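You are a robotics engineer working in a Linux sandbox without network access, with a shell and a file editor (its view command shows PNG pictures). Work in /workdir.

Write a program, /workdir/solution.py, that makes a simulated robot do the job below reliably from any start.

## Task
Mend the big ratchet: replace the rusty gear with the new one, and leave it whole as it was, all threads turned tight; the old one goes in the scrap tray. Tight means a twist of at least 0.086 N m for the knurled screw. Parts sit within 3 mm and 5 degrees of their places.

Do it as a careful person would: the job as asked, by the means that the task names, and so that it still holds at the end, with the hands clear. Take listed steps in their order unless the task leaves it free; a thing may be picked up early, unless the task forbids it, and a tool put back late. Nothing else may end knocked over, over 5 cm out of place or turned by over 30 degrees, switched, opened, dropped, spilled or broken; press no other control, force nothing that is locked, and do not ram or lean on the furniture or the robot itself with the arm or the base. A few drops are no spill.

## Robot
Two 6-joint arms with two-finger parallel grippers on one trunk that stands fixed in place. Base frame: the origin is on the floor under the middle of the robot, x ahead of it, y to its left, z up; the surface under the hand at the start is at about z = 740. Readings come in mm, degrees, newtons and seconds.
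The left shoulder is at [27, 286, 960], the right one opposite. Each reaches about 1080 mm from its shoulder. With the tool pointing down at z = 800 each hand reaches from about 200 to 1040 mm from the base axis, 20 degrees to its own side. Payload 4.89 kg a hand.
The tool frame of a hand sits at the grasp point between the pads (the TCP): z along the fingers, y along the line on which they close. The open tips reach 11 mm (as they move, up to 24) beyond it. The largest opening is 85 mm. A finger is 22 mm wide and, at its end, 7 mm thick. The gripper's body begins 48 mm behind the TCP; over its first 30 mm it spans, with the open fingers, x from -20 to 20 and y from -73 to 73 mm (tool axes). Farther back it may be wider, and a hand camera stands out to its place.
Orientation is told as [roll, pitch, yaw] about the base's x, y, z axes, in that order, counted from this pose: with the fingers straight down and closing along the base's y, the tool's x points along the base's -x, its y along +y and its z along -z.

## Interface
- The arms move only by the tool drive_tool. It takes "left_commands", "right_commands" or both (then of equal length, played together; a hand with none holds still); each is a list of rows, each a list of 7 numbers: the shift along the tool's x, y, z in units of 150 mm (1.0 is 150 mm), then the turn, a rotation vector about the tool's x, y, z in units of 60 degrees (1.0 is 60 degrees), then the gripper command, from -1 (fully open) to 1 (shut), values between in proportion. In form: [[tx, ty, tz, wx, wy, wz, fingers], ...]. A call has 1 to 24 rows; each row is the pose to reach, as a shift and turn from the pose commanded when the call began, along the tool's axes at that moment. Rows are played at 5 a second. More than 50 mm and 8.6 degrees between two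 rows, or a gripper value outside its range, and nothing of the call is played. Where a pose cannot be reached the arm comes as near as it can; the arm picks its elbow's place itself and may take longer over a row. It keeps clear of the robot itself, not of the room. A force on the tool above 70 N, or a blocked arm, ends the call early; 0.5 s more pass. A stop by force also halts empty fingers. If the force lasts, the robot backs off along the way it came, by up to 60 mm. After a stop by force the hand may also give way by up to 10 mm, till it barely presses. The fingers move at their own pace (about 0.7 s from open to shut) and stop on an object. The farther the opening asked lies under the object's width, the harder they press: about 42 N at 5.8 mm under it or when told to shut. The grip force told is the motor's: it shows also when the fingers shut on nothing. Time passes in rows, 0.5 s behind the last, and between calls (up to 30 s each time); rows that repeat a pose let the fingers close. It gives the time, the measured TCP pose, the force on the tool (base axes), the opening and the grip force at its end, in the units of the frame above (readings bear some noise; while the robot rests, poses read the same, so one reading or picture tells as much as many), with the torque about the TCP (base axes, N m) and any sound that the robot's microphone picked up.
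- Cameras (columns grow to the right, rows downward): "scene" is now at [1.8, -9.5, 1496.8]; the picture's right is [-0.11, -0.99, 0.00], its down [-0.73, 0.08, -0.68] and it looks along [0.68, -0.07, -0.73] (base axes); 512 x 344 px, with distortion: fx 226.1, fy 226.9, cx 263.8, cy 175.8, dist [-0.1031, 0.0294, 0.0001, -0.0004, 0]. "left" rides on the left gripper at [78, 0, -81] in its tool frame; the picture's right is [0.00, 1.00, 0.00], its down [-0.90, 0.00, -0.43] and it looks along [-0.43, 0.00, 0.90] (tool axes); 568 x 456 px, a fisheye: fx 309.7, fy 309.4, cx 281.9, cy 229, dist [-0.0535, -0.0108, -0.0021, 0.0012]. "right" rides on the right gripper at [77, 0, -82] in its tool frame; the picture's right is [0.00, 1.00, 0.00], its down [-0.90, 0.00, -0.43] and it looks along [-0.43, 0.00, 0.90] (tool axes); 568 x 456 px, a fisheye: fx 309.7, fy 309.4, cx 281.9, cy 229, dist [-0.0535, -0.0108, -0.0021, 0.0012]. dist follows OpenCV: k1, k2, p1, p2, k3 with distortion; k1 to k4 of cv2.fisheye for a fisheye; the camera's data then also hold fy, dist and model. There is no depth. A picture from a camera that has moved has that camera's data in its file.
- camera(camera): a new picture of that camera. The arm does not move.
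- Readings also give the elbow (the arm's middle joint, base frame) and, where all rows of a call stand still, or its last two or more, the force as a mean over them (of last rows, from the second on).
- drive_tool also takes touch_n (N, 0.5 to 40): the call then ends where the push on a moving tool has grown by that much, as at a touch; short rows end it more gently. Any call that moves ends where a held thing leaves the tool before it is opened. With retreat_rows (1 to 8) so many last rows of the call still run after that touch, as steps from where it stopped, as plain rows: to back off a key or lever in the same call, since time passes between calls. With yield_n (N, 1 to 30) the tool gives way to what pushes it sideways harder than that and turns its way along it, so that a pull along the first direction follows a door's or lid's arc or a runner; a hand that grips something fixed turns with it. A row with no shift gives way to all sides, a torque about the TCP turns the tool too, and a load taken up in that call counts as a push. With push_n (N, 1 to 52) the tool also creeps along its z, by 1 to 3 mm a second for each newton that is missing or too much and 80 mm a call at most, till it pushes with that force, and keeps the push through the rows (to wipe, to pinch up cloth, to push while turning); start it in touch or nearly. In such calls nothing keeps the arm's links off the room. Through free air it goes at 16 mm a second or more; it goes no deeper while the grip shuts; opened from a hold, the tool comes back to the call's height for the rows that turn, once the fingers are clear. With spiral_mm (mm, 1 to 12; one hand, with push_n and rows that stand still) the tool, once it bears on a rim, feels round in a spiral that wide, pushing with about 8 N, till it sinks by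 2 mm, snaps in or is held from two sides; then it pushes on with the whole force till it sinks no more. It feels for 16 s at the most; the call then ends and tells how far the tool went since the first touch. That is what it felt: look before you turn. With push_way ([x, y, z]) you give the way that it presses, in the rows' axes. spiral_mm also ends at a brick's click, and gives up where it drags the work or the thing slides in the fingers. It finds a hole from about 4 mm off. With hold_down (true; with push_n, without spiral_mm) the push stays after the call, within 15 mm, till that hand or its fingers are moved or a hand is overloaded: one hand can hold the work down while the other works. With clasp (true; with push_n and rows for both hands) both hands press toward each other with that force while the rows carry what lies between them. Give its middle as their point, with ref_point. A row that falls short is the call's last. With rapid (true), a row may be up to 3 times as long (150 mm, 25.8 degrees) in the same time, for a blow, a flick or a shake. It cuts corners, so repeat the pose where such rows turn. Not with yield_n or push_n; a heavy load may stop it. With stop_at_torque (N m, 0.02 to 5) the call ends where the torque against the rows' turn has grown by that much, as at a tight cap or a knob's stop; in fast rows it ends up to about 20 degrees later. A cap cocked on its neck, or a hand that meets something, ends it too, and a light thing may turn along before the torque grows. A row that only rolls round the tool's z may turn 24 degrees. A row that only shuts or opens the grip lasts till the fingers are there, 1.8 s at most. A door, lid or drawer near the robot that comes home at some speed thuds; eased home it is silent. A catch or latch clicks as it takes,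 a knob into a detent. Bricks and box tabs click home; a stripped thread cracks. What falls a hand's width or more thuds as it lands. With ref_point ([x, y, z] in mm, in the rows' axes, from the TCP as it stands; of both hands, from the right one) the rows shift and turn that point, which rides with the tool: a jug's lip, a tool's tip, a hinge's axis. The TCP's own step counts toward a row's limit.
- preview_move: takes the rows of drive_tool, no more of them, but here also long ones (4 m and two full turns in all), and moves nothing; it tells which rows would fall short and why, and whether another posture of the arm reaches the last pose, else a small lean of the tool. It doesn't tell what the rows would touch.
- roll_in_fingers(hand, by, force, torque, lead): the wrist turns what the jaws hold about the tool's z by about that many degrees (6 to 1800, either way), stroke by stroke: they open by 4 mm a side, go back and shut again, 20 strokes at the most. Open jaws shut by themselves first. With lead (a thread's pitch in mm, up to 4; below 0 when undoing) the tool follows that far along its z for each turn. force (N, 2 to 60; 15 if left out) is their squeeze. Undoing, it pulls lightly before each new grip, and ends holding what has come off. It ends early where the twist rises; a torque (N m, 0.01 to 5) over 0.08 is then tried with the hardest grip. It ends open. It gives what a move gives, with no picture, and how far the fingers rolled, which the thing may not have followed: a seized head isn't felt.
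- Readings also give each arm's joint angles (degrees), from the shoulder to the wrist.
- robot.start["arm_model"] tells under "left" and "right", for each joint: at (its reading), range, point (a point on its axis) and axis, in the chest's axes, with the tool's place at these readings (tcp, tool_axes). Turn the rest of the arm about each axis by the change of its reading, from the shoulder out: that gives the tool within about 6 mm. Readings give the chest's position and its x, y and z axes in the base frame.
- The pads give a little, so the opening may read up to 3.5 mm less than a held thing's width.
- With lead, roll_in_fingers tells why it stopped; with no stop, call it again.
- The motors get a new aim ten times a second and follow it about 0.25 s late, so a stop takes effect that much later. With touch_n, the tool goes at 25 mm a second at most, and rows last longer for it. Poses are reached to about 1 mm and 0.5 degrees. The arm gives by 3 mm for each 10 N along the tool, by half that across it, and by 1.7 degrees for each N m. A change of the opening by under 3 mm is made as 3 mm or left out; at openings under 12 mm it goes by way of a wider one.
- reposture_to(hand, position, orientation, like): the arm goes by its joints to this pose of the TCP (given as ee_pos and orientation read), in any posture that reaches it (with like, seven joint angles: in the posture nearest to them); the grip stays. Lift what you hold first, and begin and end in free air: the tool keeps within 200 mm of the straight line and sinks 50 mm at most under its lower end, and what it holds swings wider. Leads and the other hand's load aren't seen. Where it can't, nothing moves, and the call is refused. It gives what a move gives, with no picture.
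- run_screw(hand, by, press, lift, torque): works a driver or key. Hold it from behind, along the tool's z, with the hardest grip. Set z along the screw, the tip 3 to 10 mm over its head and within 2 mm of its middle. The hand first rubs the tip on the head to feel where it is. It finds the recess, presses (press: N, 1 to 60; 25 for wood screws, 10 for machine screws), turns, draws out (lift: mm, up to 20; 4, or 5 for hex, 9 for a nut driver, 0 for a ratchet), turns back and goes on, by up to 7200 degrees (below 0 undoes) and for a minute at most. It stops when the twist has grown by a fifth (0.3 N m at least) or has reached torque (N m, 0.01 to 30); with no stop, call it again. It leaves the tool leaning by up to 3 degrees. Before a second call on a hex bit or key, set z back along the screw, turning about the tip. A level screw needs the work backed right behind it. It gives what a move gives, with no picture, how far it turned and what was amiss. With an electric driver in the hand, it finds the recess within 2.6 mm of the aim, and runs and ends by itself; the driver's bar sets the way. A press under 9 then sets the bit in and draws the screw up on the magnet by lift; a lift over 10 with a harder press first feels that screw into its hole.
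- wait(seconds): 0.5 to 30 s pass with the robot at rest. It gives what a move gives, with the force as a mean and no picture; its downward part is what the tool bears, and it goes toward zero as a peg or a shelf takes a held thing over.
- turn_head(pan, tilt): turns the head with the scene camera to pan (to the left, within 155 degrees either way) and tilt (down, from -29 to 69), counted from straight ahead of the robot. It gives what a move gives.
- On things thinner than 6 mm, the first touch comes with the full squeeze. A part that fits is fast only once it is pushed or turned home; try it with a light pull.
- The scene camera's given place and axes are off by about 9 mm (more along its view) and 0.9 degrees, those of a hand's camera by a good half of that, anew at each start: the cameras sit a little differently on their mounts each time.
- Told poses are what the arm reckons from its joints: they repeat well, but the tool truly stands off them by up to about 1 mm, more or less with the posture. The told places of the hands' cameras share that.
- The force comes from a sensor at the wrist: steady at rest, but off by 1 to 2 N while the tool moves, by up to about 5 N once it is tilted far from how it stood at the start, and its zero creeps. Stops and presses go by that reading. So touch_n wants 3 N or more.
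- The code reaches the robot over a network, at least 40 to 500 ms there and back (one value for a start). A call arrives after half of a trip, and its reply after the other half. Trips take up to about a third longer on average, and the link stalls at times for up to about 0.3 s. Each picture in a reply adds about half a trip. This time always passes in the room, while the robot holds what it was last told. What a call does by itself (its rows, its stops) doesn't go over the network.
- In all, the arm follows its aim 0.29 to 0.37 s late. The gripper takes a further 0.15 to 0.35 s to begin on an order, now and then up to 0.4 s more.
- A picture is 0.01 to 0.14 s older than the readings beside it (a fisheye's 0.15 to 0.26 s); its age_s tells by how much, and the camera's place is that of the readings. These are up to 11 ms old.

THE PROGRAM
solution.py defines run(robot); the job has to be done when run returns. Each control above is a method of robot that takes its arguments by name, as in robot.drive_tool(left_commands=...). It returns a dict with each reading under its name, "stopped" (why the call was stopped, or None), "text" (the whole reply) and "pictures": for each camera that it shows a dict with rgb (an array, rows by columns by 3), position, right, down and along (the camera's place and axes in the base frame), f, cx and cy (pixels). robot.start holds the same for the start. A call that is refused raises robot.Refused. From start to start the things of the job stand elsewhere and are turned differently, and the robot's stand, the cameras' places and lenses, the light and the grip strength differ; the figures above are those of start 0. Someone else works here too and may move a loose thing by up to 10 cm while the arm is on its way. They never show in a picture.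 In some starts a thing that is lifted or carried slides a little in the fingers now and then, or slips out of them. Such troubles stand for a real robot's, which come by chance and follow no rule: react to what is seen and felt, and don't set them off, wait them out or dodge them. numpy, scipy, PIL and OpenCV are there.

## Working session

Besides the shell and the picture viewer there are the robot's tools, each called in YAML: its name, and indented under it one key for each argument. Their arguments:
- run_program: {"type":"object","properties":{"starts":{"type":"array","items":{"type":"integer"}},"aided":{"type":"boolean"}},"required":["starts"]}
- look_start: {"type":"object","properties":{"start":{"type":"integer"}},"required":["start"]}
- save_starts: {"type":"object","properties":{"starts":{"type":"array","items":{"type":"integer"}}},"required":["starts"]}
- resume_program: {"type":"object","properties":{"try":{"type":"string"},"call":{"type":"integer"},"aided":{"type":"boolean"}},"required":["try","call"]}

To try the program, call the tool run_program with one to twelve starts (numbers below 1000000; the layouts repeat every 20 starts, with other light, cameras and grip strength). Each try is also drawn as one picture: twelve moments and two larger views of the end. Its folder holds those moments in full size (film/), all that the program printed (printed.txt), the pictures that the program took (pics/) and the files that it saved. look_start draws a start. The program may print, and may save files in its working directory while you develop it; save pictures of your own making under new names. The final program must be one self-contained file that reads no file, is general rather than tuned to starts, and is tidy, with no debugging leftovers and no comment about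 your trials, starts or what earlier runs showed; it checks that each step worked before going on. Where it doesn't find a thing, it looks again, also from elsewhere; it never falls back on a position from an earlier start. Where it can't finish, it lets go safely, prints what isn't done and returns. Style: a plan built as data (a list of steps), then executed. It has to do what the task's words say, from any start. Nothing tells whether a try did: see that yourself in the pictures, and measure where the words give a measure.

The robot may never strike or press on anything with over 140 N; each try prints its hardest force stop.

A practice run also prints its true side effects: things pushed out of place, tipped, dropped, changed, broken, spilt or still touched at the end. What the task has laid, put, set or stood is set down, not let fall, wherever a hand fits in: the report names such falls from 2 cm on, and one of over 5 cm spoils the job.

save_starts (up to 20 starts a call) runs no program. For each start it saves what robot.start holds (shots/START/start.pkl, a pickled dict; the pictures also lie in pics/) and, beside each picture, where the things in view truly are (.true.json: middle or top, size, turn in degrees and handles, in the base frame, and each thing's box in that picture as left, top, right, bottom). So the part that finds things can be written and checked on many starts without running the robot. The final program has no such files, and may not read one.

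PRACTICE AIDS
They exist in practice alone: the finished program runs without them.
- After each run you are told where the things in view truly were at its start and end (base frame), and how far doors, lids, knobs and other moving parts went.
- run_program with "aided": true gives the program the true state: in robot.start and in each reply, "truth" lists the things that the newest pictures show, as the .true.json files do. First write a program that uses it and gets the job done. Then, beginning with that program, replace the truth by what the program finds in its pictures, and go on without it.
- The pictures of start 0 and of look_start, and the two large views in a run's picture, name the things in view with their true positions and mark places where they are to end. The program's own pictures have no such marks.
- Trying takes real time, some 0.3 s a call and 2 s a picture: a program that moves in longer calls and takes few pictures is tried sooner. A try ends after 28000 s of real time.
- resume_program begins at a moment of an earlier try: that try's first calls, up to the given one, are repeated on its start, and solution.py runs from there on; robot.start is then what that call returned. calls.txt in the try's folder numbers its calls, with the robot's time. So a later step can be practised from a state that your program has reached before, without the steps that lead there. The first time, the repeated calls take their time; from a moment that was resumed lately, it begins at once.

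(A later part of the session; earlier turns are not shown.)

```bash
cd /workdir; ls; wc -l src/*.py; cat dev/build.sh; cat src/p1_head.py src/p2*.py
```

```text
__pycache__
dev
pics
runs
shots
solution.py
src
src_A
src_B
src_C
src_D
src_E
src_F
src_G
start0
   74 src/p1_head.py
  300 src/p2_view.py
  131 src/p3_find.py
  163 src/p4_arm.py
  127 src/p5_job.py
  141 src/p6_rescue.py
  344 src/p7_steps.py
 1280 total
#!/bin/bash
cd /workdir
cat src/p[0-9]_*.py > solution.py
if [ "$1" = dev ]; then cat dev/wrap.py >> solution.py; shift; for f in "$@"; do cat "$f" >> solution.py; done; fi
python3 -m py_compile solution.py && wc -l solution.py
"""Mend the big ratchet: exchange its rusty gear for the new one and close it again.

Lengths are in mm and angles in degrees, in the robot's base frame. The job is the
list PLAN at the end of this file; every step looks, acts and checks its own result.
"""
import contextlib
from collections import namedtuple

import cv2
import numpy as np
from scipy import ndimage, optimize
from scipy.spatial.transform import Rotation

# The parts' dimensions. Heights of fixed things count from the table.
TABLE = 740.0
BODY_TOP = TABLE + 50.0
GEAR_SEAT = TABLE + 23.0
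THREADS = {"inner": 53.0, "outer": 90.0}     # from the gear's axis toward the handle
POST = 165.0                                 # from there to the post that holds the handle
PLATE, BOSS_WIDTH = 5.0, 38.6                # the cover's thickness, and the width of its collar
HEAD, HEAD_WIDTH = 14.0, 16.7                # a knurled screw
PITCH, THREAD_DEPTH = 1.0, 5.5
GEAR_HEIGHT, SQUARE = 63.0, 19.0
BLOCK_TOP, BLOCK_HOLE = TABLE + 20.0, 22.0   # the screw block; its holes lie this far from its middle
GEAR_BLOCK_LIFT = 8.0                        # a gear in the gear block stands this much higher
TRAY_FLOOR, TRAY_RIM = TABLE + 4.0, TABLE + 32.0

UP = np.array([0.0, 0.0, 1.0])
FINGERS_DOWN = np.diag([-1.0, 1.0, -1.0])

# Where a thing is: z is the height of a gear's square's top, of a screw's top, or of a flat thing's underside.
# A flat thing's tilt is a complex number: how far it dips along its own x, and along its own y.
Pose = namedtuple("Pose", "xy yaw z score tilt", defaults=(0.0, 1.0, 0.0))
# How a fallen part lies: its thickest place, the bearing toward its top end, and its lean from upright.
Lie = namedtuple("Lie", Pose._fields)
# A round part: its cylinders (from, to, radius) counted from its thickest place, its material, its greatest lean.
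Part = namedtuple("Part", "name shape material steepest")


class Trouble(Exception):
    """A step could not be done."""


def heading(yaw):
    return np.array([np.cos(np.radians(yaw)), np.sin(np.radians(yaw))])


def bearing(vector):
    return float(np.degrees(np.arctan2(vector[1], vector[0])))


def wrap(angle, period=360.0):
    return (angle + period / 2) % period - period / 2


def point(xy, z):
    return np.array([xy[0], xy[1], z], float)


def distance(a, b):
    return float(np.linalg.norm(np.subtract(a[:2], b[:2])))


def ramp(value, low, high):
    return np.clip((value - low) / (high - low), 0.0, 1.0)


def attitude(yaw=0.0, pitch=0.0, roll=0.0):
    return Rotation.from_euler("xyz", [roll, pitch, yaw], degrees=True).as_matrix() @ FINGERS_DOWN


def tip_reach(opening):
    """How far the finger tips stand beyond the TCP at this opening."""
    return float(np.interp(opening, [0, 17, 30, 45, 60, 85], [23.4, 23.6, 23.0, 21.1, 18.3, 10.4]))


# ---------------------------------------------------------------------------- pictures

def blur(image, pixels):
    return cv2.GaussianBlur(image.astype(np.float32), (0, 0), pixels)


class View:
    """A hand camera's picture, with the geometry to relate its pixels to the room."""

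    def __init__(self, picture, mount, tcp, axes, opening):
        self.rgb = picture["rgb"]
        left, _, right = np.linalg.svd(np.array([picture[k] for k in ("right", "down", "along")], float).T)
        self.told_axes, self.told_place = left @ right, np.array(picture["position"], float)
        self.focal = np.array([picture["f"], picture["fy"]], float)
        self.centre = np.array([picture["cx"], picture["cy"]], float)
        self.lens = np.array(picture["dist"], float)
        self.tcp, self.tool_axes, self.opening = tcp, axes, opening
        self.set_mount(mount)
        self.smooth = blur(self.rgb, 0.7)
        self.clear = self._clear_of_hand()
        blueness = self.smooth[..., 2] - self.smooth[..., 0]
        self.table_colour = np.median(self.smooth[blueness >= np.percentile(blueness[self.clear], 65)], axis=0)

    def set_mount(self, mount):
        """Correct the told camera pose by a shift and a turn along the camera's own axes."""
        self.place = self.told_place + self.told_axes @ mount[:3]
        self.axes = self.told_axes @ Rotation.from_rotvec(mount[3:], degrees=True).as_matrix()
        return self

    def project(self, points):
        q = (np.asarray(points, float) - self.place) @ self.axes
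        radius = np.maximum(np.hypot(q[..., 0], q[..., 1]), 1e-9)
        angle = np.minimum(np.arctan2(radius, q[..., 2]), 1.45)
        bent = angle * np.polyval([*self.lens[::-1], 1.0], angle ** 2)
        return q[..., :2] * (bent / radius)[..., None] * self.focal + self.centre

    def on_level(self, pixel, z):
        """The point at height z that shows at this pixel."""
        m = (np.asarray(pixel, float) - self.centre) / self.focal
        angle = bent = max(np.linalg.norm(m), 1e-9)
        for _ in range(15):
            angle = bent / np.polyval([*self.lens[::-1], 1.0], angle ** 2)
        ray = self.axes @ np.append(m * np.sin(angle) / bent, np.cos(angle))
        return (self.place + ray * (z - self.place[2]) / ray[2])[:2]

    def _clear_of_hand(self):
        rows, cols = np.indices(self.rgb.shape[:2])
        off_axis = np.hypot((cols - self.centre[0]) / self.focal[0], (rows - self.centre[1]) / self.focal[1])
        clear = (off_axis < 0.86).astype(np.uint8)
        half, tip = self.opening / 2, tip_reach(self.opening)
        boxes = [(13, half - 1.5, half + 15, -20, tip + 2), (21, half - 1.5, half + 32, -45, tip - 36),
                 (21, half + 10, 75, -70, tip - 45), (38, 0, 45, -110, -52)]
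        for wide, y0, y1, z0, z1 in boxes:
            for side in (-1, 1):
                corners = np.array([(x, side * y, z) for x in (-wide, wide)
                                    for y in np.linspace(y0, y1, 3) for z in np.linspace(z0, z1, 3)])
                pixels = self.project(self.tcp + corners @ self.tool_axes.T)
                cv2.fillConvexPoly(clear, cv2.convexHull(pixels.round().astype(np.int32)), 0)
        return clear.astype(bool)

    def sample(self, points, layers=None):
        """The colours (or other layers) at these points of the room, and whether each point is in clear view."""
        at = np.moveaxis(self.project(points).astype(np.float32), -1, 0)[::-1]
        values = [ndimage.map_coordinates(layer, at, order=1, mode="nearest")
                  for layer in layers or np.moveaxis(self.smooth, -1, 0)]
        return np.stack(values, -1), ndimage.map_coordinates(self.clear, at, order=0, mode="constant")

    def tones(self, colours):
        """Lightness, redness and yellowness, as log ratios to the table's colour."""
        q = np.log((colours + 4) / (self.table_colour + 4))
        return q.mean(-1), q[..., 0] - q[..., 1], q[..., 1] - q[..., 2]

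    def likeness(self, material):
        """For each pixel, from 0 to 1, how much it looks like the material; 0.5 where the hand hides it."""
        light, red, yellow = self.tones(self.smooth)
        return np.where(self.clear, material(light, blur(red, 1.0), blur(yellow, 1.0)), 0.5)

    def edginess(self):
        """For each pixel, from 0 to 1, how sharply the colour changes there."""
        shade = np.sqrt(self.smooth / self.table_colour)
        slope = np.sqrt((cv2.Sobel(shade, -1, 1, 0) ** 2 + cv2.Sobel(shade, -1, 0, 1) ** 2).mean(-1))
        return slope / (slope + 0.24) * self.clear


class Map:
    """A square piece of a picture, redrawn as a plan at one height and sorted by material."""

    def __init__(self, view, centre, z, half, step):
        line = np.arange(-half, half + step / 2, step)
        self.xy = np.stack(np.meshgrid(centre[0] + line, centre[1] + line, indexing="ij"), -1)
        self.points, self.step, self.view = np.dstack([self.xy, np.full(self.xy.shape[:2], z)]), step, view
        colours, self.seen = view.sample(self.points)
        self.light, red, yellow = view.tones(colours)
        self.tray = self.seen & (yellow > 1.0) & (red < 0.75)
        self.warm = self.seen & (red > 0.23) & (red < 0.7) & (yellow > 0.29) & (yellow < 1.3)     # wood or brass
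        self.dark = self.seen & (self.light < -1.45) & (yellow < 0.5)
        self.table = self.seen & (red + yellow < 0.14) & (self.light > -1.3) & (self.light < 0.38)

    def like(self, material):
        return self.view.sample(self.points, [self.view.likeness(material)])[0][..., 0] * self.seen

    def share(self, mask, inner, outer):
        """For each cell, the mask's mean over a ring round it."""
        cells = int(outer / self.step)
        apart = np.hypot(*np.mgrid[-cells:cells + 1, -cells:cells + 1]) * self.step
        ring = ((apart >= inner) & (apart < outer)).astype(np.float32)
        return cv2.filter2D(mask.astype(np.float32), -1, ring / ring.sum())

    def blobs(self, mask, least, most, clean=3.0):
        """The mask's patches with an area within bounds, largest first, each as its points."""
        kernel = cv2.getStructuringElement(cv2.MORPH_ELLIPSE, (int(clean / self.step) | 1,) * 2)
        labels, count = ndimage.label(cv2.morphologyEx(mask.astype(np.uint8), cv2.MORPH_OPEN, kernel))
        areas = np.bincount(labels.ravel()) * self.step ** 2
        return [self.xy[labels == k] for k in np.argsort(-areas) if k and least <= areas[k] <= most]


# An outline is an array of edge points in a thing's own frame: x, y, the edge's normal,
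# its height, and its height where the camera sees the wall below it instead.

def circle(x, radius, z, foot=None, start=0.0, end=360.0):
    count = max(int(np.radians(end - start) * radius / 2.0), 12)
    angles = np.radians(start + (np.arange(count) + 0.5) * (end - start) / count)
    return np.array([(x + radius * np.cos(a), radius * np.sin(a), np.cos(a), np.sin(a), z,
                      z if foot is None else foot) for a in angles])


def rectangle(length, width, z, spacing=2.0):
    xs, ys = (np.linspace(-1, 1, int(size / spacing)) * (size / 2 - 2) for size in (length, width))
    rows = []
    for side in (-1, 1):
        rows += [(x, side * width / 2, 0, side, z, z) for x in xs]
        rows += [(side * length / 2, y, side, 0, z, z) for y in ys]
    return np.array(rows)


def teardrop(z, foot):
    """The cover's outline: a big round end, a small one, and the straight edges between them."""
    big, small, span = 30.0, 14.0, THREADS["outer"]
    angle = np.degrees(np.arccos((big - small) / span))
    parts = [circle(0, big, z, foot, angle, 360 - angle), circle(span, small, z, foot, -angle, angle)]
    for normal in (heading(angle), heading(-angle)):
        ends = big * normal, np.array([span, 0]) + small * normal
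        parts.append([(*xy, *normal, z, foot) for xy in np.linspace(*ends, 40)])
    return np.vstack(parts)


def edge_scores(view, outline, poses, width, dark):
    """How well the outline lies on edges of the picture for each pose (x, y, yaw, z), from 0 to 1."""
    turn = np.exp(1j * np.radians(poses[:, 2:3]))
    places = (outline[:, 0] + 1j * outline[:, 1]) * turn + poses[:, :1] + 1j * poses[:, 1:2]
    normals = (outline[:, 2] + 1j * outline[:, 3]) * turn
    facing = ((complex(*view.place[:2]) - places) * normals.conj()).real > 0
    heights = np.where(facing, outline[:, 5], outline[:, 4]) + poses[:, 3:]
    (outer, seen), (inner, also) = (view.sample(np.stack([p.real, p.imag, heights], -1))
                                    for p in (places + width * normals, places - width * normals))
    step = (outer - inner) / view.table_colour
    if dark:
        strength = np.maximum(step.mean(-1), 0) * (inner.mean(-1) < 0.45 * view.table_colour.mean())
    else:
        strength = np.sqrt((step ** 2).mean(-1) + 4 * step.var(-1))
    return (strength / (strength + 0.2) * seen * also).mean(-1)


def fit_outline(views, outline, guess, reach, turn, rise=0.0, dark=False):
    """The pose, within these bounds of the guess, at which the outline fits the pictures best."""
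    best = np.array([*guess.xy, guess.yaw, guess.z], float)
    lever = np.radians(np.hypot(outline[:, 0], outline[:, 1]).max())
    bounds, step = np.array([reach, reach, turn * lever, rise]), float(np.clip(reach / 5, 0.6, 2.0))
    while step > 0.05:
        steps = step * np.array([1.0, 1.0, 1.0, 1.5])
        grid = np.meshgrid(*(np.arange(-n, n + 1) for n in np.round(bounds / steps)))
        poses = best + np.stack(grid, -1).reshape(-1, 4) * steps / (1, 1, lever, 1)
        points = outline[::max(len(outline) // 38, 1)] if len(poses) > 2000 else outline
        scores = np.concatenate([np.mean([edge_scores(view, points, poses[k:k + 2000], max(step, 0.7), dark)
                                          for view in views], axis=0) for k in range(0, len(poses), 2000)])
        best, bounds, step = poses[scores.argmax()], steps * (bounds > 0), step / 2
    return Pose(best[:2], float(best[2]), float(best[3]), float(scores.max()))


def fit_in_space(views, outline, guess, reach, turn, rise, levels, dark=False):
    """Fit the height too; if it comes out near one of the levels at which the thing can rest, take that."""
    fit = fit_outline(views, outline, guess, reach, turn, rise, dark)
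    for level in levels:
        if abs(level - fit.z) < 3.5:
            return fit_outline(views, outline, fit._replace(z=level), 2.4, 2.0, dark=dark)
    return fit


def rims(shape, poses):
    """For each pose (place and axis) and each cylinder of the shape, points round the cylinder's two ends."""
    across = np.cross(poses[:, 3:], (0.6, 0.48, 0.64))
    across /= np.linalg.norm(across, axis=1, keepdims=True)
    frames = np.stack([across, np.cross(poses[:, 3:], across), poses[:, 3:]], axis=1)
    own = [[(*1.02 * radius * heading(angle), end) for end in ends for angle in range(0, 360, 30)]
           for *ends, radius in shape]
    return poses[:, None, None, :3] + np.einsum("cpk,nkj->ncpj", own, frames)


def silhouette_scorer(view, material, centre, half):
    """A function that tells how well the part, in poses near this centre, stands out in the picture."""
    size, scale = 130, 65 * np.linalg.norm(centre - view.place) / (half * view.focal[0])
    corner = size / 2 - scale * view.project(centre)
    like, edges = (cv2.warpAffine(blur(layer, 0.4 / scale), np.column_stack([scale * np.eye(2), corner]), (size, size))
                   for layer in (view.likeness(material), view.edginess()))
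    wide, narrow = (cv2.getStructuringElement(cv2.MORPH_ELLIPSE, (n, n)) for n in (7, 3))

    def score(cylinders):
        inside = np.zeros((size, size), np.uint8)
        for pixels in cylinders:
            cv2.fillConvexPoly(inside, cv2.convexHull(pixels), 1, shift=4)
        around, border = cv2.dilate(inside, wide) - inside, inside - cv2.erode(inside, narrow)
        return cv2.mean(like, inside)[0] - cv2.mean(like, around)[0] + 1.2 * cv2.mean(edges, border)[0]

    return lambda points: [score(c) for c in (16 * (scale * view.project(points) + corner)).astype(np.int32)]


def girth(part):
    return 2 * max(radius for _, _, radius in part.shape)


def anneal(marks_of, guesses, bounds, strides):
    """The best pose (six figures) and its mark: the best guesses are bettered by ever smaller random steps."""
    chance = np.random.default_rng(0)
    trials = guesses[:, None] + chance.uniform(-1, 1, (len(guesses), 60, 6)) * bounds
    for spread, count in zip(np.geomspace(1.0, 0.05, 17), np.geomspace(40, 2, 17).astype(int)):
        marks = marks_of(trials.reshape(-1, 6)).reshape(len(trials), -1)
        best = trials[np.arange(len(trials)), marks.argmax(1)][np.argsort(-marks.max(1))[:count]]
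        steps = chance.normal(size=(count, 600 // count, 6)) * chance.uniform(0.3, 1.2, (count, 600 // count, 1))
        steps[:, 0] = 0
        trials = best[:, None] + spread * steps * strides
    return best[0], marks.max()


def tipped(places, heights, tilt):
    """Places (as complex numbers) and heights in a thing's own frame, once it leans by this tilt."""
    way, (cos, sin) = np.exp(1j * np.angle(tilt)), heading(np.abs(tilt))
    downhill = (places * way.conj()).real
    return places + way * (downhill * (cos - 1) + heights * sin), heights * cos - downhill * sin


def fit_tilted(views, outline, material, guess, reach):
    """The pose of a flat thing that may lean any way."""
    own, heights = np.tile(outline[::5, 0] + 1j * outline[::5, 1], 2), outline[::5, 4:].T.ravel()
    middle = point(guess.xy + own.real.mean() * heading(guess.yaw), guess.z)
    scorers = [silhouette_scorer(view, material, middle, 0.6 * np.ptp(own.real) + reach + 10) for view in views]

    def marks_of(poses):
        x, y, yaw, z, lengthwise, sideways = poses.T[..., None, None]
        places, rises = tipped(own, heights, lengthwise + 1j * sideways)
        places = places * np.exp(1j * np.radians(yaw)) + x + 1j * y
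        return np.mean([scorer(np.stack([places.real, places.imag, rises + z], -1)) for scorer in scorers], axis=0)

    guesses = np.tile([*guess.xy, guess.yaw, guess.z, guess.tilt.real, guess.tilt.imag], (48, 1))
    pose, score = anneal(marks_of, guesses, (reach, reach, reach, 35, 22, 22), (4, 4, 4, 7, 7, 9))
    return Pose(pose[:2], wrap(pose[2]), pose[3], score, complex(*pose[4:]))


def fit_part(views, part, xy):
    """How the round part lies near xy."""
    length, reach, centre = part.shape[-1][1] - part.shape[0][0], girth(part) / 2 + 2, point(xy, TABLE + 42)
    scorers = [silhouette_scorer(view, part.material, centre, 0.8 * length + reach + 8) for view in views]

    def marks_of(poses):
        poses[:, 3:] /= np.linalg.norm(poses[:, 3:], axis=1, keepdims=True)
        points = rims(part.shape, poses)
        sunk, too_steep = np.maximum(TABLE - points[..., 2].min((1, 2)), 0), poses[:, 5] < heading(part.steepest)[0]
        return np.mean([scorer(points) for scorer in scorers], axis=0) - 0.02 * sunk - too_steep

    guesses = np.hstack([np.tile(centre, (48, 1)), np.random.default_rng(1).normal(size=(48, 3))])
    pose, score = anneal(marks_of, guesses, (reach, reach, 36, 0, 0, 0), np.repeat([length / 12, 0.25], 3))
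    return Lie(pose[:2], bearing(pose[3:]), pose[2], score, np.degrees(np.arccos(pose[5])))


def hole_centre(view, xy, z, radius):
    """The middle of the dark hole near xy, or None if there is no hole of about this radius."""
    for _ in range(4):
        plan = Map(view, xy, z, radius + 3.5, 0.2)
        apart = np.linalg.norm(plan.xy - xy, axis=-1)
        shade = np.exp(plan.light)
        around = np.median(shade[(apart > radius + 1.5) & (apart < radius + 3.5)])
        weight = np.clip((0.85 - shade / around) / 0.3, 0, 1) * (apart < radius + 1.5)
        size = np.sqrt(weight.sum() / np.pi) * plan.step
        if size < 0.4 * radius:
            return None
        xy = np.tensordot(weight, plan.xy, 2) / weight.sum()
    return xy if 0.7 * radius < size < 1.3 * radius and plan.seen[apart < radius].all() else None


def fit_mount(sights, marks, unknowns=()):
    """The camera's mount that best explains the sights: pictures, with the pixels that show marks(*unknowns)."""
    def misfit(x):
        return np.concatenate([((view.set_mount(x[:6]).project(marks(*x[6:])) - pixels) / 0.3).ravel()
                               for view, pixels in sights] + [x[:3] / 5.0, x[3:6] / 0.5])

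    fit = optimize.least_squares(misfit, [*np.zeros(6), *unknowns])
    if np.abs(fit.fun).max() > 8:
        raise Trouble("the camera's sights do not agree")
    return fit.x[:6]
```

```bash
cd /workdir; cat src/p3*.py src/p4*.py
```

```text
# ---------------------------------------------------------------------------- finding things

def rust(light, red, yellow):
    """Rust is redder than the tray, in the tray's deep shade too."""
    return ramp(red, 0.45, 0.75) * ramp(yellow - 1.4 * red, 0.1, -0.2) * ramp(red - yellow + 0.7 * light, -1.4, -1.2)


def brass(light, red, yellow):
    """Brass is yellower than the wood; tarnished, it is known as a small, dark brown patch on its own."""
    brown = ramp(yellow, 0.22, 0.42) * ramp(yellow, 1.3, 1.0) * ramp(red, 0.75, 0.6)
    yellower = ramp((yellow - 1.3 * red - 0.07) * np.maximum(light + 2.6, 0), -0.1, 0.08)
    patches = ndimage.label(brown > 0.1)[0]
    tarnished = (np.bincount(patches.ravel())[patches] < 2000) * ramp(light, -0.7, -1.3)
    return brown * np.maximum(yellower, tarnished)


def steel(light, red, yellow):
    """Steel is grey; where it mirrors the blue table, its teeth show it."""
    shade = np.exp(light / 2)
    teeth = blur(cv2.medianBlur(np.abs(shade - blur(shade, 2.0)).astype(np.float32), 5), 1.5)
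    grey = ramp(red + yellow, 0.06, 0.2) * ramp(light, -2.0, -1.4)
    return np.maximum(grey, ramp(teeth, 0.012, 0.03)) * ramp(red + yellow, 0.75, 0.55)


def black(light, red, yellow):
    """The cover is a dark, neutral grey; shadows on the table are bluer, those on the wood yellower."""
    return ramp(light, -0.9, -1.2) * ramp(red, 0.08, 0.18) * ramp(red, 0.46, 0.36) * ramp(yellow, 0.4, 0.28)


GEAR_SHAPE = ((-20.0, -17.0, 12.0), (-17.0, 6.5, 20.3), (6.5, 22.0, 13.5), (22.0, 43.0, 11.0))
OLD_GEAR, NEW_GEAR = Part("the rusty gear", GEAR_SHAPE, rust, 125), Part("the new gear", GEAR_SHAPE, steel, 125)
SCREW = Part("a fallen screw", ((-20.0, -9.0, 2.5), (-9.0, -5.0, 5.0), (-5.0, 5.0, HEAD_WIDTH / 2)), brass, 180)

CHAMFER = 0.8
COVER_OUTLINE = teardrop(PLATE, 0.0)
BLOCK_OUTLINE = rectangle(84.0, 40.0, 0.0)
SQUARE_OUTLINE = rectangle(SQUARE, SQUARE, -CHAMFER, 1.0)
RATCHET_OUTLINE = ((-36, -20, 0, 104, 540), (0, 32, 42, 26, 20))     # half its width along its length, with a margin
HEAD_OUTLINE = circle(0.0, HEAD_WIDTH / 2, -CHAMFER)


def whole_map(view, z):
    return Map(view, view.on_level(view.centre, z), z, 1.2 * (view.place[2] - z), 2.0)


def extent(patch):
    """A patch's middle, the bearing of its long side, its length and its width."""
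    middle, (length, width), yaw = cv2.minAreaRect(patch.astype(np.float32))
    return np.array(middle), yaw + 90 * (width > length), max(length, width), min(length, width)


def best_of(fits, least):
    return max((fit for fit in fits if fit and fit.score >= least), key=lambda fit: fit.score, default=None)


def spots_of(part, view, ratchet=None, z=TABLE + 25):
    """Places where something of the part's size and material stands out, the likeliest first.

    Steel and brass are not looked for on the leaflet behind the ratchet, nor steel on the ratchet itself.
    """
    plan, radius = whole_map(view, z), 0.43 * girth(part)
    like = plan.like(part.material)
    if part.material is not rust:
        above = view.place + (plan.points - view.place) * (view.place[2] - BODY_TOP + 12) / (view.place[2] - z)
        along, across = ((above[..., :2] - ratchet.xy) @ heading(ratchet.yaw + turn) for turn in (0, 90))
        own = np.abs(across) < np.interp(along, *RATCHET_OUTLINE, left=0, right=0)
        like[(own & (part.material is steel)) | (plan.xy[..., 0] > ratchet.xy[0] + 80)] = 0
    score = plan.share(like, 0, radius) - plan.share(like, 1.6 * radius, 2.3 * radius)
    peaks = (score == ndimage.maximum_filter(score, int(4 * radius / plan.step))) & (score > 0.4)
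    return [Pose(xy, 0.0, z) for xy in plan.xy[peaks][np.argsort(-score[peaks])]]


def find_ratchet(view):
    """The closed ratchet: the rusty square with the black cover round it."""
    fits = []
    for spot in spots_of(OLD_GEAR, view, z=BODY_TOP + 15)[:2]:
        tail = Map(view, spot.xy, BODY_TOP + PLATE, 90, 2.0)
        if tail.dark.any():
            guess = Pose(spot.xy, bearing(tail.xy[tail.dark].mean(0) - spot.xy), BODY_TOP)
            guess = fit_outline([view], COVER_OUTLINE, guess, 18, 22, dark=True)
            fits.append(fit_outline([view], COVER_OUTLINE, guess, 6, 6, 15, dark=True)._replace(z=BODY_TOP))
    return best_of(fits, 0.3)


def find_cover(view):
    """The cover, however it lies."""
    plan, fits = whole_map(view, BODY_TOP), []
    for patch in plan.blobs(ndimage.binary_fill_holes(plan.like(black) > 0.5), 2000, 10000, clean=7)[:2]:
        for yaw in extent(patch)[1] + np.array([0, 180]):
            guess = Pose(patch.mean(0) - 26 * heading(yaw), yaw, BODY_TOP - 10)
            fits.append(fit_tilted([view], COVER_OUTLINE, black, guess, 16))
    return best_of(fits, 1.2)


def fit_cover(views, guess):
    """The cover's pose near the guess; where it lies about flat, its edges give that more finely."""
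    tilted = best_of([fit_tilted(views, COVER_OUTLINE, black, guess, 10)], 1.2)
    flat = fit_in_space(views, COVER_OUTLINE, tilted or guess, 5, 3, 15, (TABLE, BODY_TOP), dark=True)
    return flat if flat.score > 0.42 or (tilted and abs(tilted.tilt) < 6) else tilted


def find_block(view):
    """The wooden block that has two holes for the screws."""
    plan, fits = whole_map(view, BLOCK_TOP), []
    for patch in plan.blobs(ndimage.binary_fill_holes(plan.warm), 2300, 6500, clean=7):
        middle, yaw, length, width = extent(patch)
        if 68 < length < 120 and 30 < width < 0.7 * length:
            fits.append(fit_outline([view], BLOCK_OUTLINE, Pose(middle, wrap(yaw + 90, 180) - 90, BLOCK_TOP), 10, 8))
    return best_of(fits, 0.28)


def block_holes(x, y, yaw):
    return [point((x, y) + side * BLOCK_HOLE * heading(yaw), BLOCK_TOP) for side in (-1, 1)]


def find_tray(view):
    """The yellow tray, if all of it is in view."""
    plan = whole_map(view, TRAY_RIM)
    for patch in plan.blobs(ndimage.binary_fill_holes(ndimage.binary_closing(plan.tray, iterations=2)), 9000, 26000):
        middle, yaw, length, width = extent(patch)
        if 125 < length < 175 and 108 < width < 155:
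            return Pose(middle, yaw, TRAY_FLOOR)
    return None


def find_head(view, xy, z):
    """A screw's head near xy whose top is at about this height."""
    head = best_of([fit_outline([view], HEAD_OUTLINE, Pose(xy, 0.0, z), 3.0, 0.0)], 0.34)
    return head if head and Map(view, head.xy, z, 4, 1.0).warm.mean() > 0.6 else None


# ---------------------------------------------------------------------------- moving an arm

TRAVEL = TABLE + 135.0        # a TCP this high clears everything on the table
SURVEY = TABLE + 260.0
OPEN, SHUT = 85.0, 0.0
STROKE = (-120.0, 162.0)      # the yaws between which the wrist turns
TOUCH = 5.0


class Slipped(Trouble):
    """The thing in the fingers has left them."""


class HeldDown(Trouble):
    """The thing in the fingers does not come up."""


class OutOfReach(Trouble):
    """The arm does not get to where it was sent."""


def line(start, end, step):
    """The poses, one a row, that lead straight from start to end."""
    way = end - start
    length, tilt, turn = np.linalg.norm(way[:3]), np.linalg.norm(way[4:]), np.linalg.norm(way[3:])
    rows = min(turn / 8.0, max(turn / 23.7, length / 0.4, tilt / 0.2))     # a pure roll may go faster
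    count = int(np.ceil(max(rows, length / step)))
    return [start + way * k / count for k in range(1, count + 1)]


class Arm:
    """One arm. Each move is reckoned from the measured pose, so that errors never add up."""

    def __init__(self, robot, side):
        self.robot, self.side, self.sign = robot, side, 1 if side == "left" else -1
        self.shoulder, self.rest = (27.0, 286.0 * self.sign), point((520.0, 430.0 * self.sign), SURVEY)
        self.mount = np.zeros(6)
        self.grip, self.lean, self.load, self.taken_at = OPEN, 0.0, None, None
        self._note(robot.start)

    def _note(self, reply):
        read = lambda name: reply[f"{self.side}_{name}"]
        self.pos = np.array(read("ee_pos"), float)
        self.roll, self.pitch, self.yaw = read("orientation")
        self.axes = attitude(self.yaw, self.pitch, self.roll)
        self.twist, self.opening, self.stopped = read("ft_torque")[2], read("opening"), reply["stopped"]

    def _play(self, poses, **options):
        """Play poses (x, y, z, yaw, pitch, roll); tell whether a stop asked for in the options came."""
        rows, last = [], np.zeros(3)
        for pose in poses:
            turn = Rotation.from_matrix(self.axes.T @ attitude(*pose[3:])).as_rotvec(degrees=True)
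            if np.linalg.norm(turn - last) > 180:
                turn *= 1 - 360 / np.linalg.norm(turn)
            last = turn
            rows.append([*map(float, self.axes.T @ (pose[:3] - self.pos) / 150), *map(float, turn / 60),
                         1 - 2 * self.grip / OPEN])
        try:
            self._note(self.robot.drive_tool(**{f"{self.side}_commands": rows}, **options))
        except self.robot.Refused as refusal:
            raise Trouble(f"a move was refused: {refusal}") from refusal
        if self.load and self.opening < self.load - 6:
            self.load = None
            raise Slipped("it slipped out of the fingers")
        if self.stopped and not options:
            raise Trouble(self.stopped)
        return bool(self.stopped)

    @property
    def pose(self):
        return np.array([*self.pos, self.yaw, self.pitch, self.roll])

    def move(self, place=None, yaw=None, lean=None, step=40.0, via=(), **options):
        """Go straight, or through the points in `via`, by `step` a row; place, yaw and lean stay unless given."""
        self.lean = self.lean if lean is None else lean
        place, yaw = self.pos if place is None else place, self.yaw if yaw is None else yaw
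        way = np.array([*place, yaw, self.lean, 0]) - self.pose
        # The arm takes whole millimetres along the tool's axes, and half degrees.
        goal = self.pose + [*self.axes @ np.round(self.axes.T @ way[:3]), *np.round(way[3:] * 2) / 2]
        poses, start = [], self.pose
        for corner in via:
            end = np.append(corner, (goal if distance(corner, start) > 12 else start)[3:])
            poses, start = poses + line(start, end, step) + [end], end
        poses += line(start, goal, step)
        return any(self._play(poses[k:k + 24], **options) for k in range(0, len(poses), 24))

    def rise(self, z):
        if self.pos[2] < z - 3:
            self.move(point(self.pos, z), step=15 if self.load else 35)

    def travel(self, place, yaw=0.0, lean=0.0, over=TRAVEL, via=(), within=8.0):
        """Go up until everything is cleared, across, and down again."""
        corners = [point(xy, over) for xy in via]
        if distance(self.pos, place) > 12:
            corners = [point(self.pos, over)] * int(self.pos[2] < over - 3) + corners
            corners += [point(place, over)] * int(place[2] < over - 3)
        self.move(place, yaw, lean, 30 if self.load else 45, corners)
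        if np.linalg.norm(self.pos - place) > within:
            raise OutOfReach(f"the {self.side} arm does not reach {np.round(place)}")

        if opening != self.grip:
            self.grip, self.load = opening, None
            self._play([self.pose])

    def take(self, width, widest=None):
        """Shut the fingers, and make sure that something of this width is between them."""
        fits = lambda: width - 3.5 < self.opening < (widest or width) + 2.5
        self.set_grip(SHUT)
        if not fits():
            self._play([self.pose] * 3)
        if not fits():
            raise Trouble(f"the fingers closed to {self.opening} mm where {width} mm were due")
        self.load, self.taken_at = width, self.pose

    def lift(self, height=10.0, pull=12.0):
        """Raise the load a little; if that takes more than this pull, lower it again."""
        start = self.pos
        if self.move(start + height * UP, step=3.4, touch_n=pull):
            self.move(start, step=3.4)
            raise HeldDown("something holds it down")

    def reach_down(self, xy, z, yaw, early=3.0):
        """Bring the open fingers down round a thing; they may touch down only so much early."""
        self.move(point(xy, self.pos[2] - 5), yaw)
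        if self.move(point(xy, z), yaw, step=5.0, touch_n=TOUCH + 3):
            if self.pos[2] > z + early:
                raise Trouble("the fingers met something on their way down")
            z = self.pos[2] + 1
        self.move(point(xy, z), yaw)

    def set_in(self, xy, z, yaw, feel=0.0):
        """Lower the load by touch to its seat, due at z; if it meets the seat's rim, feel this far for the way in."""
        if not self.move(point(xy, z - 10), yaw, step=2.5, via=[point(xy, self.pos[2] - 1)], touch_n=TOUCH):
            raise Trouble("nothing was met where the seat should be")
        if feel and self.pos[2] > z + 2:
            self._play([self.pose] * 3, push_n=6.0, push_way=[*map(float, -self.axes[2])], spiral_mm=feel)
        if self.pos[2] > z + 9:
            raise Trouble("something is in the way of the seat")

    def let_go(self):
        """Put back whatever is still held, and lift the open hand clear."""
        if self.load and np.linalg.norm(self.pos - self.taken_at[:3]) > 8:
            x, y, z, yaw, lean, _ = self.taken_at
            with contextlib.suppress(Trouble):
                self.travel(point((x, y), z + 40), yaw, lean, over=TRAVEL + 20)
                self.set_in((x, y), z, yaw, feel=3.0)
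        if self.grip == SHUT:
            self.set_grip(min(self.opening + 12, OPEN))
        self.rise(TRAVEL)

    def look(self):
        self._note(self.robot.wait(seconds=0.5))
        picture = self.robot.camera(camera=self.side)["pictures"][self.side]
        return View(picture, self.mount, self.pos, self.axes, self.opening)

    def peer(self, xy, z=TRAVEL):
        """Take a picture from almost straight above xy; the hand leans its fingers away as far as reach allows."""
        pitch = np.clip((815 - distance(xy, self.shoulder) - 0.7 * (z - TRAVEL)) / 5, 0.0, 15.0)
        self.travel(point(xy + np.array([35.0, 0.0]), z), lean=pitch, within=40.0)
        return self.look()
```

```bash
cd /workdir; cat src/p5*.py src/p6*.py
```

```text
# ---------------------------------------------------------------------------- looking for things

LOOKOUTS = [(590, 60), (690, 10), (690, 240), (500, 250), (500, -130), (690, -170)]   # y toward the arm's own side
SEATED_GEAR_TOP = GEAR_SEAT + GEAR_HEIGHT
GEAR_TOPS = (TABLE + GEAR_HEIGHT, TABLE + GEAR_BLOCK_LIFT + GEAR_HEIGHT)
HEAD_TOP = BODY_TOP + PLATE + HEAD


class Job:
    """The two arms, and where things were last seen."""

    def __init__(self, robot):
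        self.left, self.right = Arm(robot, "left"), Arm(robot, "right")
        self.ratchet = self.cover = self.tray = self.block = None
        self.old_gear, self.new_gear = [], []

    def thread(self, name):
        return self.ratchet.xy + THREADS[name] * heading(self.ratchet.yaw)

    @property
    def yaw(self):
        """The hand's yaw at which the fingers close along the ratchet."""
        return wrap(self.ratchet.yaw + 90, 180)


def survey(arm, xy):
    arm.travel(point(xy, SURVEY), lean=8.0, within=80.0)
    return arm.look()


def search(arm, name, spots, inspect, hints=()):
    """Find a thing: first at the hinted places, then at those spotted from one lookout after another."""
    def places():
        yield from hints
        for x, y in LOOKOUTS:
            yield from spots(survey(arm, (x, y * arm.sign)))

    done = []
    for place in filter(None, places()):
        if all(distance(place.xy, xy) > 10 for xy in done):
            with contextlib.suppress(OutOfReach):
                found = inspect(place)
                if found:
                    return found
            done.append(place.xy)
    raise Trouble(f"{name} is nowhere to be seen")


def look_at(arm, name, find, height, hint):
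    """Find a thing and look at it from straight above; give its pose and the picture that shows it."""
    def inspect(spot):
        view = arm.peer(spot.xy, height)
        thing = find(view)
        if thing and distance(thing.xy, spot.xy) > 25:
            view = arm.peer(thing.xy, height)
            thing = find(view)
        return thing and (thing, view)

    return search(arm, name, lambda view: [find(view)], inspect, [hint])


def look_at_block(job):
    job.block, view = look_at(job.right, "the screw block", find_block, TRAVEL, job.block)
    return view


def look_at_tray(job):
    job.tray, view = look_at(job.left, "the scrap tray", find_tray, TRAVEL + 65, job.tray)
    return view


def inspect_part(job, arm, part, spot):
    """Measure a part near this spot from three sides: the Pose of a gear that stands well, else its Lie."""
    arm.rise(TRAVEL)
    arm.set_grip(OPEN)
    views = [arm.peer(spot.xy, TRAVEL + 10)]
    nearby = [near.xy for near in spots_of(part, views[0], job.ratchet) if distance(near.xy, spot.xy) < 30]
    if part is SCREW and not nearby:
        return None
    xy = min(nearby, key=lambda near: distance(near, spot.xy), default=spot.xy)
    for yaw in (-50.0, 50.0):
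        arm.travel(point(xy, TRAVEL - 15), yaw, over=TRAVEL - 15)
        views.append(arm.look())
    if part is SCREW:
        return best_of([fit_part(views, part, xy)], 1.02)
    levels, plain = ([SEATED_GEAR_TOP], 0.4) if distance(xy, job.ratchet.xy) < 20 else (GEAR_TOPS, 0.5)
    square = fit_in_space(views[1:], SQUARE_OUTLINE, Pose(xy, 0.0, SEATED_GEAR_TOP - 12), 10, 45, 18, levels)
    rusty = views[0].sample(point(square.xy, square.z)[None], [views[0].likeness(rust)])[0].item() > 0.4
    stands = square.z in levels and rusty == (part is OLD_GEAR)
    if stands and square.score > plain:
        return square
    lie = best_of([fit_part(views, part, xy)], 1.0)
    return square if stands and lie and lie.tilt < 15 and distance(lie.xy, square.xy) < 8 else lie


def look_for(job, arm, part, hints=(), others=()):
    """Find and measure a part that is none of the others; one that turns up beside the spot is measured anew."""
    def inspect(spot):
        found = inspect_part(job, arm, part, spot)
        if isinstance(found, Lie) and distance(found.xy, spot.xy) > 10:
            found = inspect_part(job, arm, part, found) or found
        return found if found and all(distance(found.xy, other.xy) > 10 for other in others) else None

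    return search(arm, part.name, lambda view: spots_of(part, view, job.ratchet), inspect, hints)


def inspect_cover(job, spot):
    """Measure, from two heights, the cover that lies at or near this spot."""
    arm = job.right
    arm.rise(TRAVEL)
    arm.set_grip(OPEN)
    views = [arm.peer(spot.xy + THREADS["inner"] * heading(spot.yaw))]
    cover = best_of([fit_outline(views, COVER_OUTLINE, spot, 10, 20, dark=True)], 0.45) or find_cover(views[0])
    if not cover:
        return None
    middle = cover.xy + THREADS["inner"] * heading(cover.yaw)
    arm.travel(point(middle, max(cover.z, BODY_TOP) + 70), wrap(cover.yaw + 90, 180), over=TRAVEL - 15)
    views.append(arm.look())
    return fit_cover(views, cover)


def look_at_cover(job):
    job.cover = search(job.right, "the cover", lambda view: [find_cover(view)],
                       lambda spot: inspect_cover(job, spot), [job.cover])
    return job.cover


# ---------------------------------------------------------------------------- parts that have fallen

LAID = -90.0        # the bearing of a lying part's top end at which the leaning hand gets at it
BITE = 6.0          # how far past a part's axis the finger tips go
ROUNDS = 8


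def axis_of(lie):
    return point(np.sin(np.radians(lie.tilt)) * heading(lie.yaw), np.cos(np.radians(lie.tilt)))


def surface_of(part, lie):
    return rims(part.shape, np.array([[*lie.xy, lie.z, *axis_of(lie)]])).reshape(-1, 3)


def clearing(job, lie):
    """The nearest place to a fallen part that is bare enough for the hand to lean both ways."""
    plan = whole_map(survey(job.right, (480.0, job.ratchet.xy[1] - 60)), TABLE)
    bare = ndimage.binary_closing(plan.table, iterations=2) | (np.linalg.norm(plan.xy - lie.xy, axis=-1) < 60)
    free = ndimage.minimum_filter(bare, (int(110 / plan.step), int(300 / plan.step)), mode="constant")
    places = plan.xy[free & (plan.xy[..., 0] > 380) & (plan.xy[..., 0] < job.ratchet.xy[0] - 120)]
    if not len(places):
        raise Trouble("there is no bare place on the table")
    return places[np.linalg.norm(places - lie.xy, axis=1).argmin()]


def pick_up(arm, part, lie, pitch=0.0):
    """Take a fallen part across its axis or, where the fingers find no room, with the pads' edge or another way round.

    Give the part's thickest place in the tool's frame.
    """
    origin, surface = point(lie.xy, lie.z), surface_of(part, lie)
    hold = origin + (20.0 if part is not SCREW and lie.tilt < 60 else 0.0) * axis_of(lie)     # a steep gear by its hub
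    ways = [(wrap(lie.yaw + turn, 180), 0.0, shift) for shift in (0, 8, -8) for turn in (0, 90, 40, -40)]
    ways += [(0.0, -35.0, 0)] * (part is SCREW)
    for yaw, lean, shift in [(lie.yaw, pitch, 0)] if pitch else ways:
        axes = attitude(yaw, lean)
        across = (surface[(surface - hold) @ axes[:, 2] < BITE] - hold) @ axes[:, 1]
        tips = hold + axes @ (shift, (across.min() + across.max()) / 2, BITE)
        tips[2] = max(tips[2], TABLE + 1.5 + 11 * abs(np.sin(np.radians(lean))))
        tcp = tips - tip_reach(np.ptp(across)) * axes[:, 2]
        try:
            arm.set_grip(min(np.ptp(across) + 13, OPEN))
            arm.travel(point(tcp, TRAVEL), yaw, lean)
            growth = (tip_reach(np.ptp(across)) - tip_reach(arm.grip)) * -axes[2, 2]     # the tips sink as they close
            arm.reach_down(tcp[:2], tcp[2] - growth, yaw)
            arm.move(arm.pos + growth * UP)
            arm.take(min(girth(part), SQUARE), np.ptp(across) + 2)
            held = (origin - arm.pos) @ arm.axes
            arm.lift()
            return held
        except Trouble:
            arm.let_go()
    raise Trouble(f"{part.name} cannot be taken where it lies")


def put_down(arm, part, held, place, tilt, yaw, pitch=0.0, feel=0.0):
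    """Set the held part down with its lowest point at this place; it then leans by `tilt`."""
    height = -surface_of(part, Lie((0, 0), 0.0, 0.0, 1.0, tilt))[:, 2].min()
    tcp = place + height * UP - attitude(yaw, pitch) @ held
    arm.travel(tcp + 30 * UP, yaw, pitch, over=TRAVEL + 20)
    arm.set_in(tcp[:2], tcp[2], yaw, feel)
    arm.set_grip(min(arm.opening + 12, OPEN))
    arm.rise(TRAVEL)


def right_part(job, part, lie):
    """Bring a fallen part a step nearer to standing; give the spot where it then is.

    A lying part is first laid out on a bare place. From there the hand takes it leaning one way
    and stands it up leaning the other way: a gear on that place, a screw in the screw block.
    """
    arm, lie = job.right, lie._replace(yaw=LAID) if lie.tilt > 150 else lie
    place, steep = point(clearing(job, lie), TABLE), lie.tilt < 35
    if not steep and (distance(place, lie.xy) > 25 or abs(wrap(lie.yaw - LAID)) > 25):
        held = pick_up(arm, part, lie)
        put_down(arm, part, held, place, lie.tilt, np.clip(wrap(LAID + arm.yaw - lie.yaw), *STROKE), arm.lean)
        return Pose(place[:2], 0.0)
    into_block = part is SCREW and lie.tilt < 125
    if into_block:
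        place = free_hole(job) - 8 * UP
    held = pick_up(arm, part, lie, 0.0 if steep else min(0.6 * lie.tilt, 62.0))
    upright = arm.lean - lie.tilt * np.cos(np.radians(arm.yaw - lie.yaw))
    pitch = max(upright, -42.0)
    put_down(arm, part, held, place, pitch - upright, 0.0 if into_block else LAID, pitch, 5.0 * into_block)
    return Pose(place[:2], 0.0)


def block_contents(job):
    """For each hole of the screw block: its place, and the head of the screw that stands in it, if any."""
    view = look_at_block(job)
    return [(hole, find_head(view, hole[:2], BLOCK_TOP + HEAD)) for hole in block_holes(*job.block.xy, job.block.yaw)]


def free_hole(job):
    for hole, head in block_contents(job):
        if not head:
            return hole
    raise Trouble("the screw block has no free hole")


def holes_of(cover):
    """The places of the two screws' heads, if they stand in this cover."""
    places, heights = tipped(np.array(list(THREADS.values())), PLATE + HEAD + 2, cover.tilt)
    places = places * np.exp(1j * np.radians(cover.yaw))
    return {name: Pose(cover.xy + (place.real, place.imag), 0.0, cover.z + z)
            for name, place, z in zip(THREADS, places, heights)}


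def heads_in_cover(job):
    """For each hole of the cover, the head of the screw that stands in it, if any."""
    holes = holes_of(job.cover)
    job.right.rise(TRAVEL)
    job.right.set_grip(OPEN)
    view = job.right.peer(np.mean([hole.xy for hole in holes.values()], axis=0))
    return {name: find_head(view, hole.xy, hole.z) for name, hole in holes.items()}


def gather_screws(job):
    """Stand every screw that has left its hole in the screw block."""
    heads = heads_in_cover(job)
    standing = [head for head in heads.values() if head]
    hints = [hole for name, hole in holes_of(job.cover).items() if not heads[name]]
    for _ in range(ROUNDS):
        parked = [head for _, head in block_contents(job) if head] if len(standing) < len(THREADS) else []
        if len(standing + parked) >= len(THREADS):
            return
        hints.insert(0, right_part(job, SCREW, look_for(job, job.right, SCREW, hints, standing + parked)))
    raise Trouble("a fallen screw does not come to stand")


def standing_new_gear(job):
    """Find the new gear, and stand it up if it has fallen over."""
    for _ in range(ROUNDS):
        gear = look_for(job, job.right, NEW_GEAR, job.new_gear)
        if isinstance(gear, Pose):
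            return gear
        job.new_gear = [right_part(job, NEW_GEAR, gear)]
    raise Trouble("the new gear does not come to stand")
```

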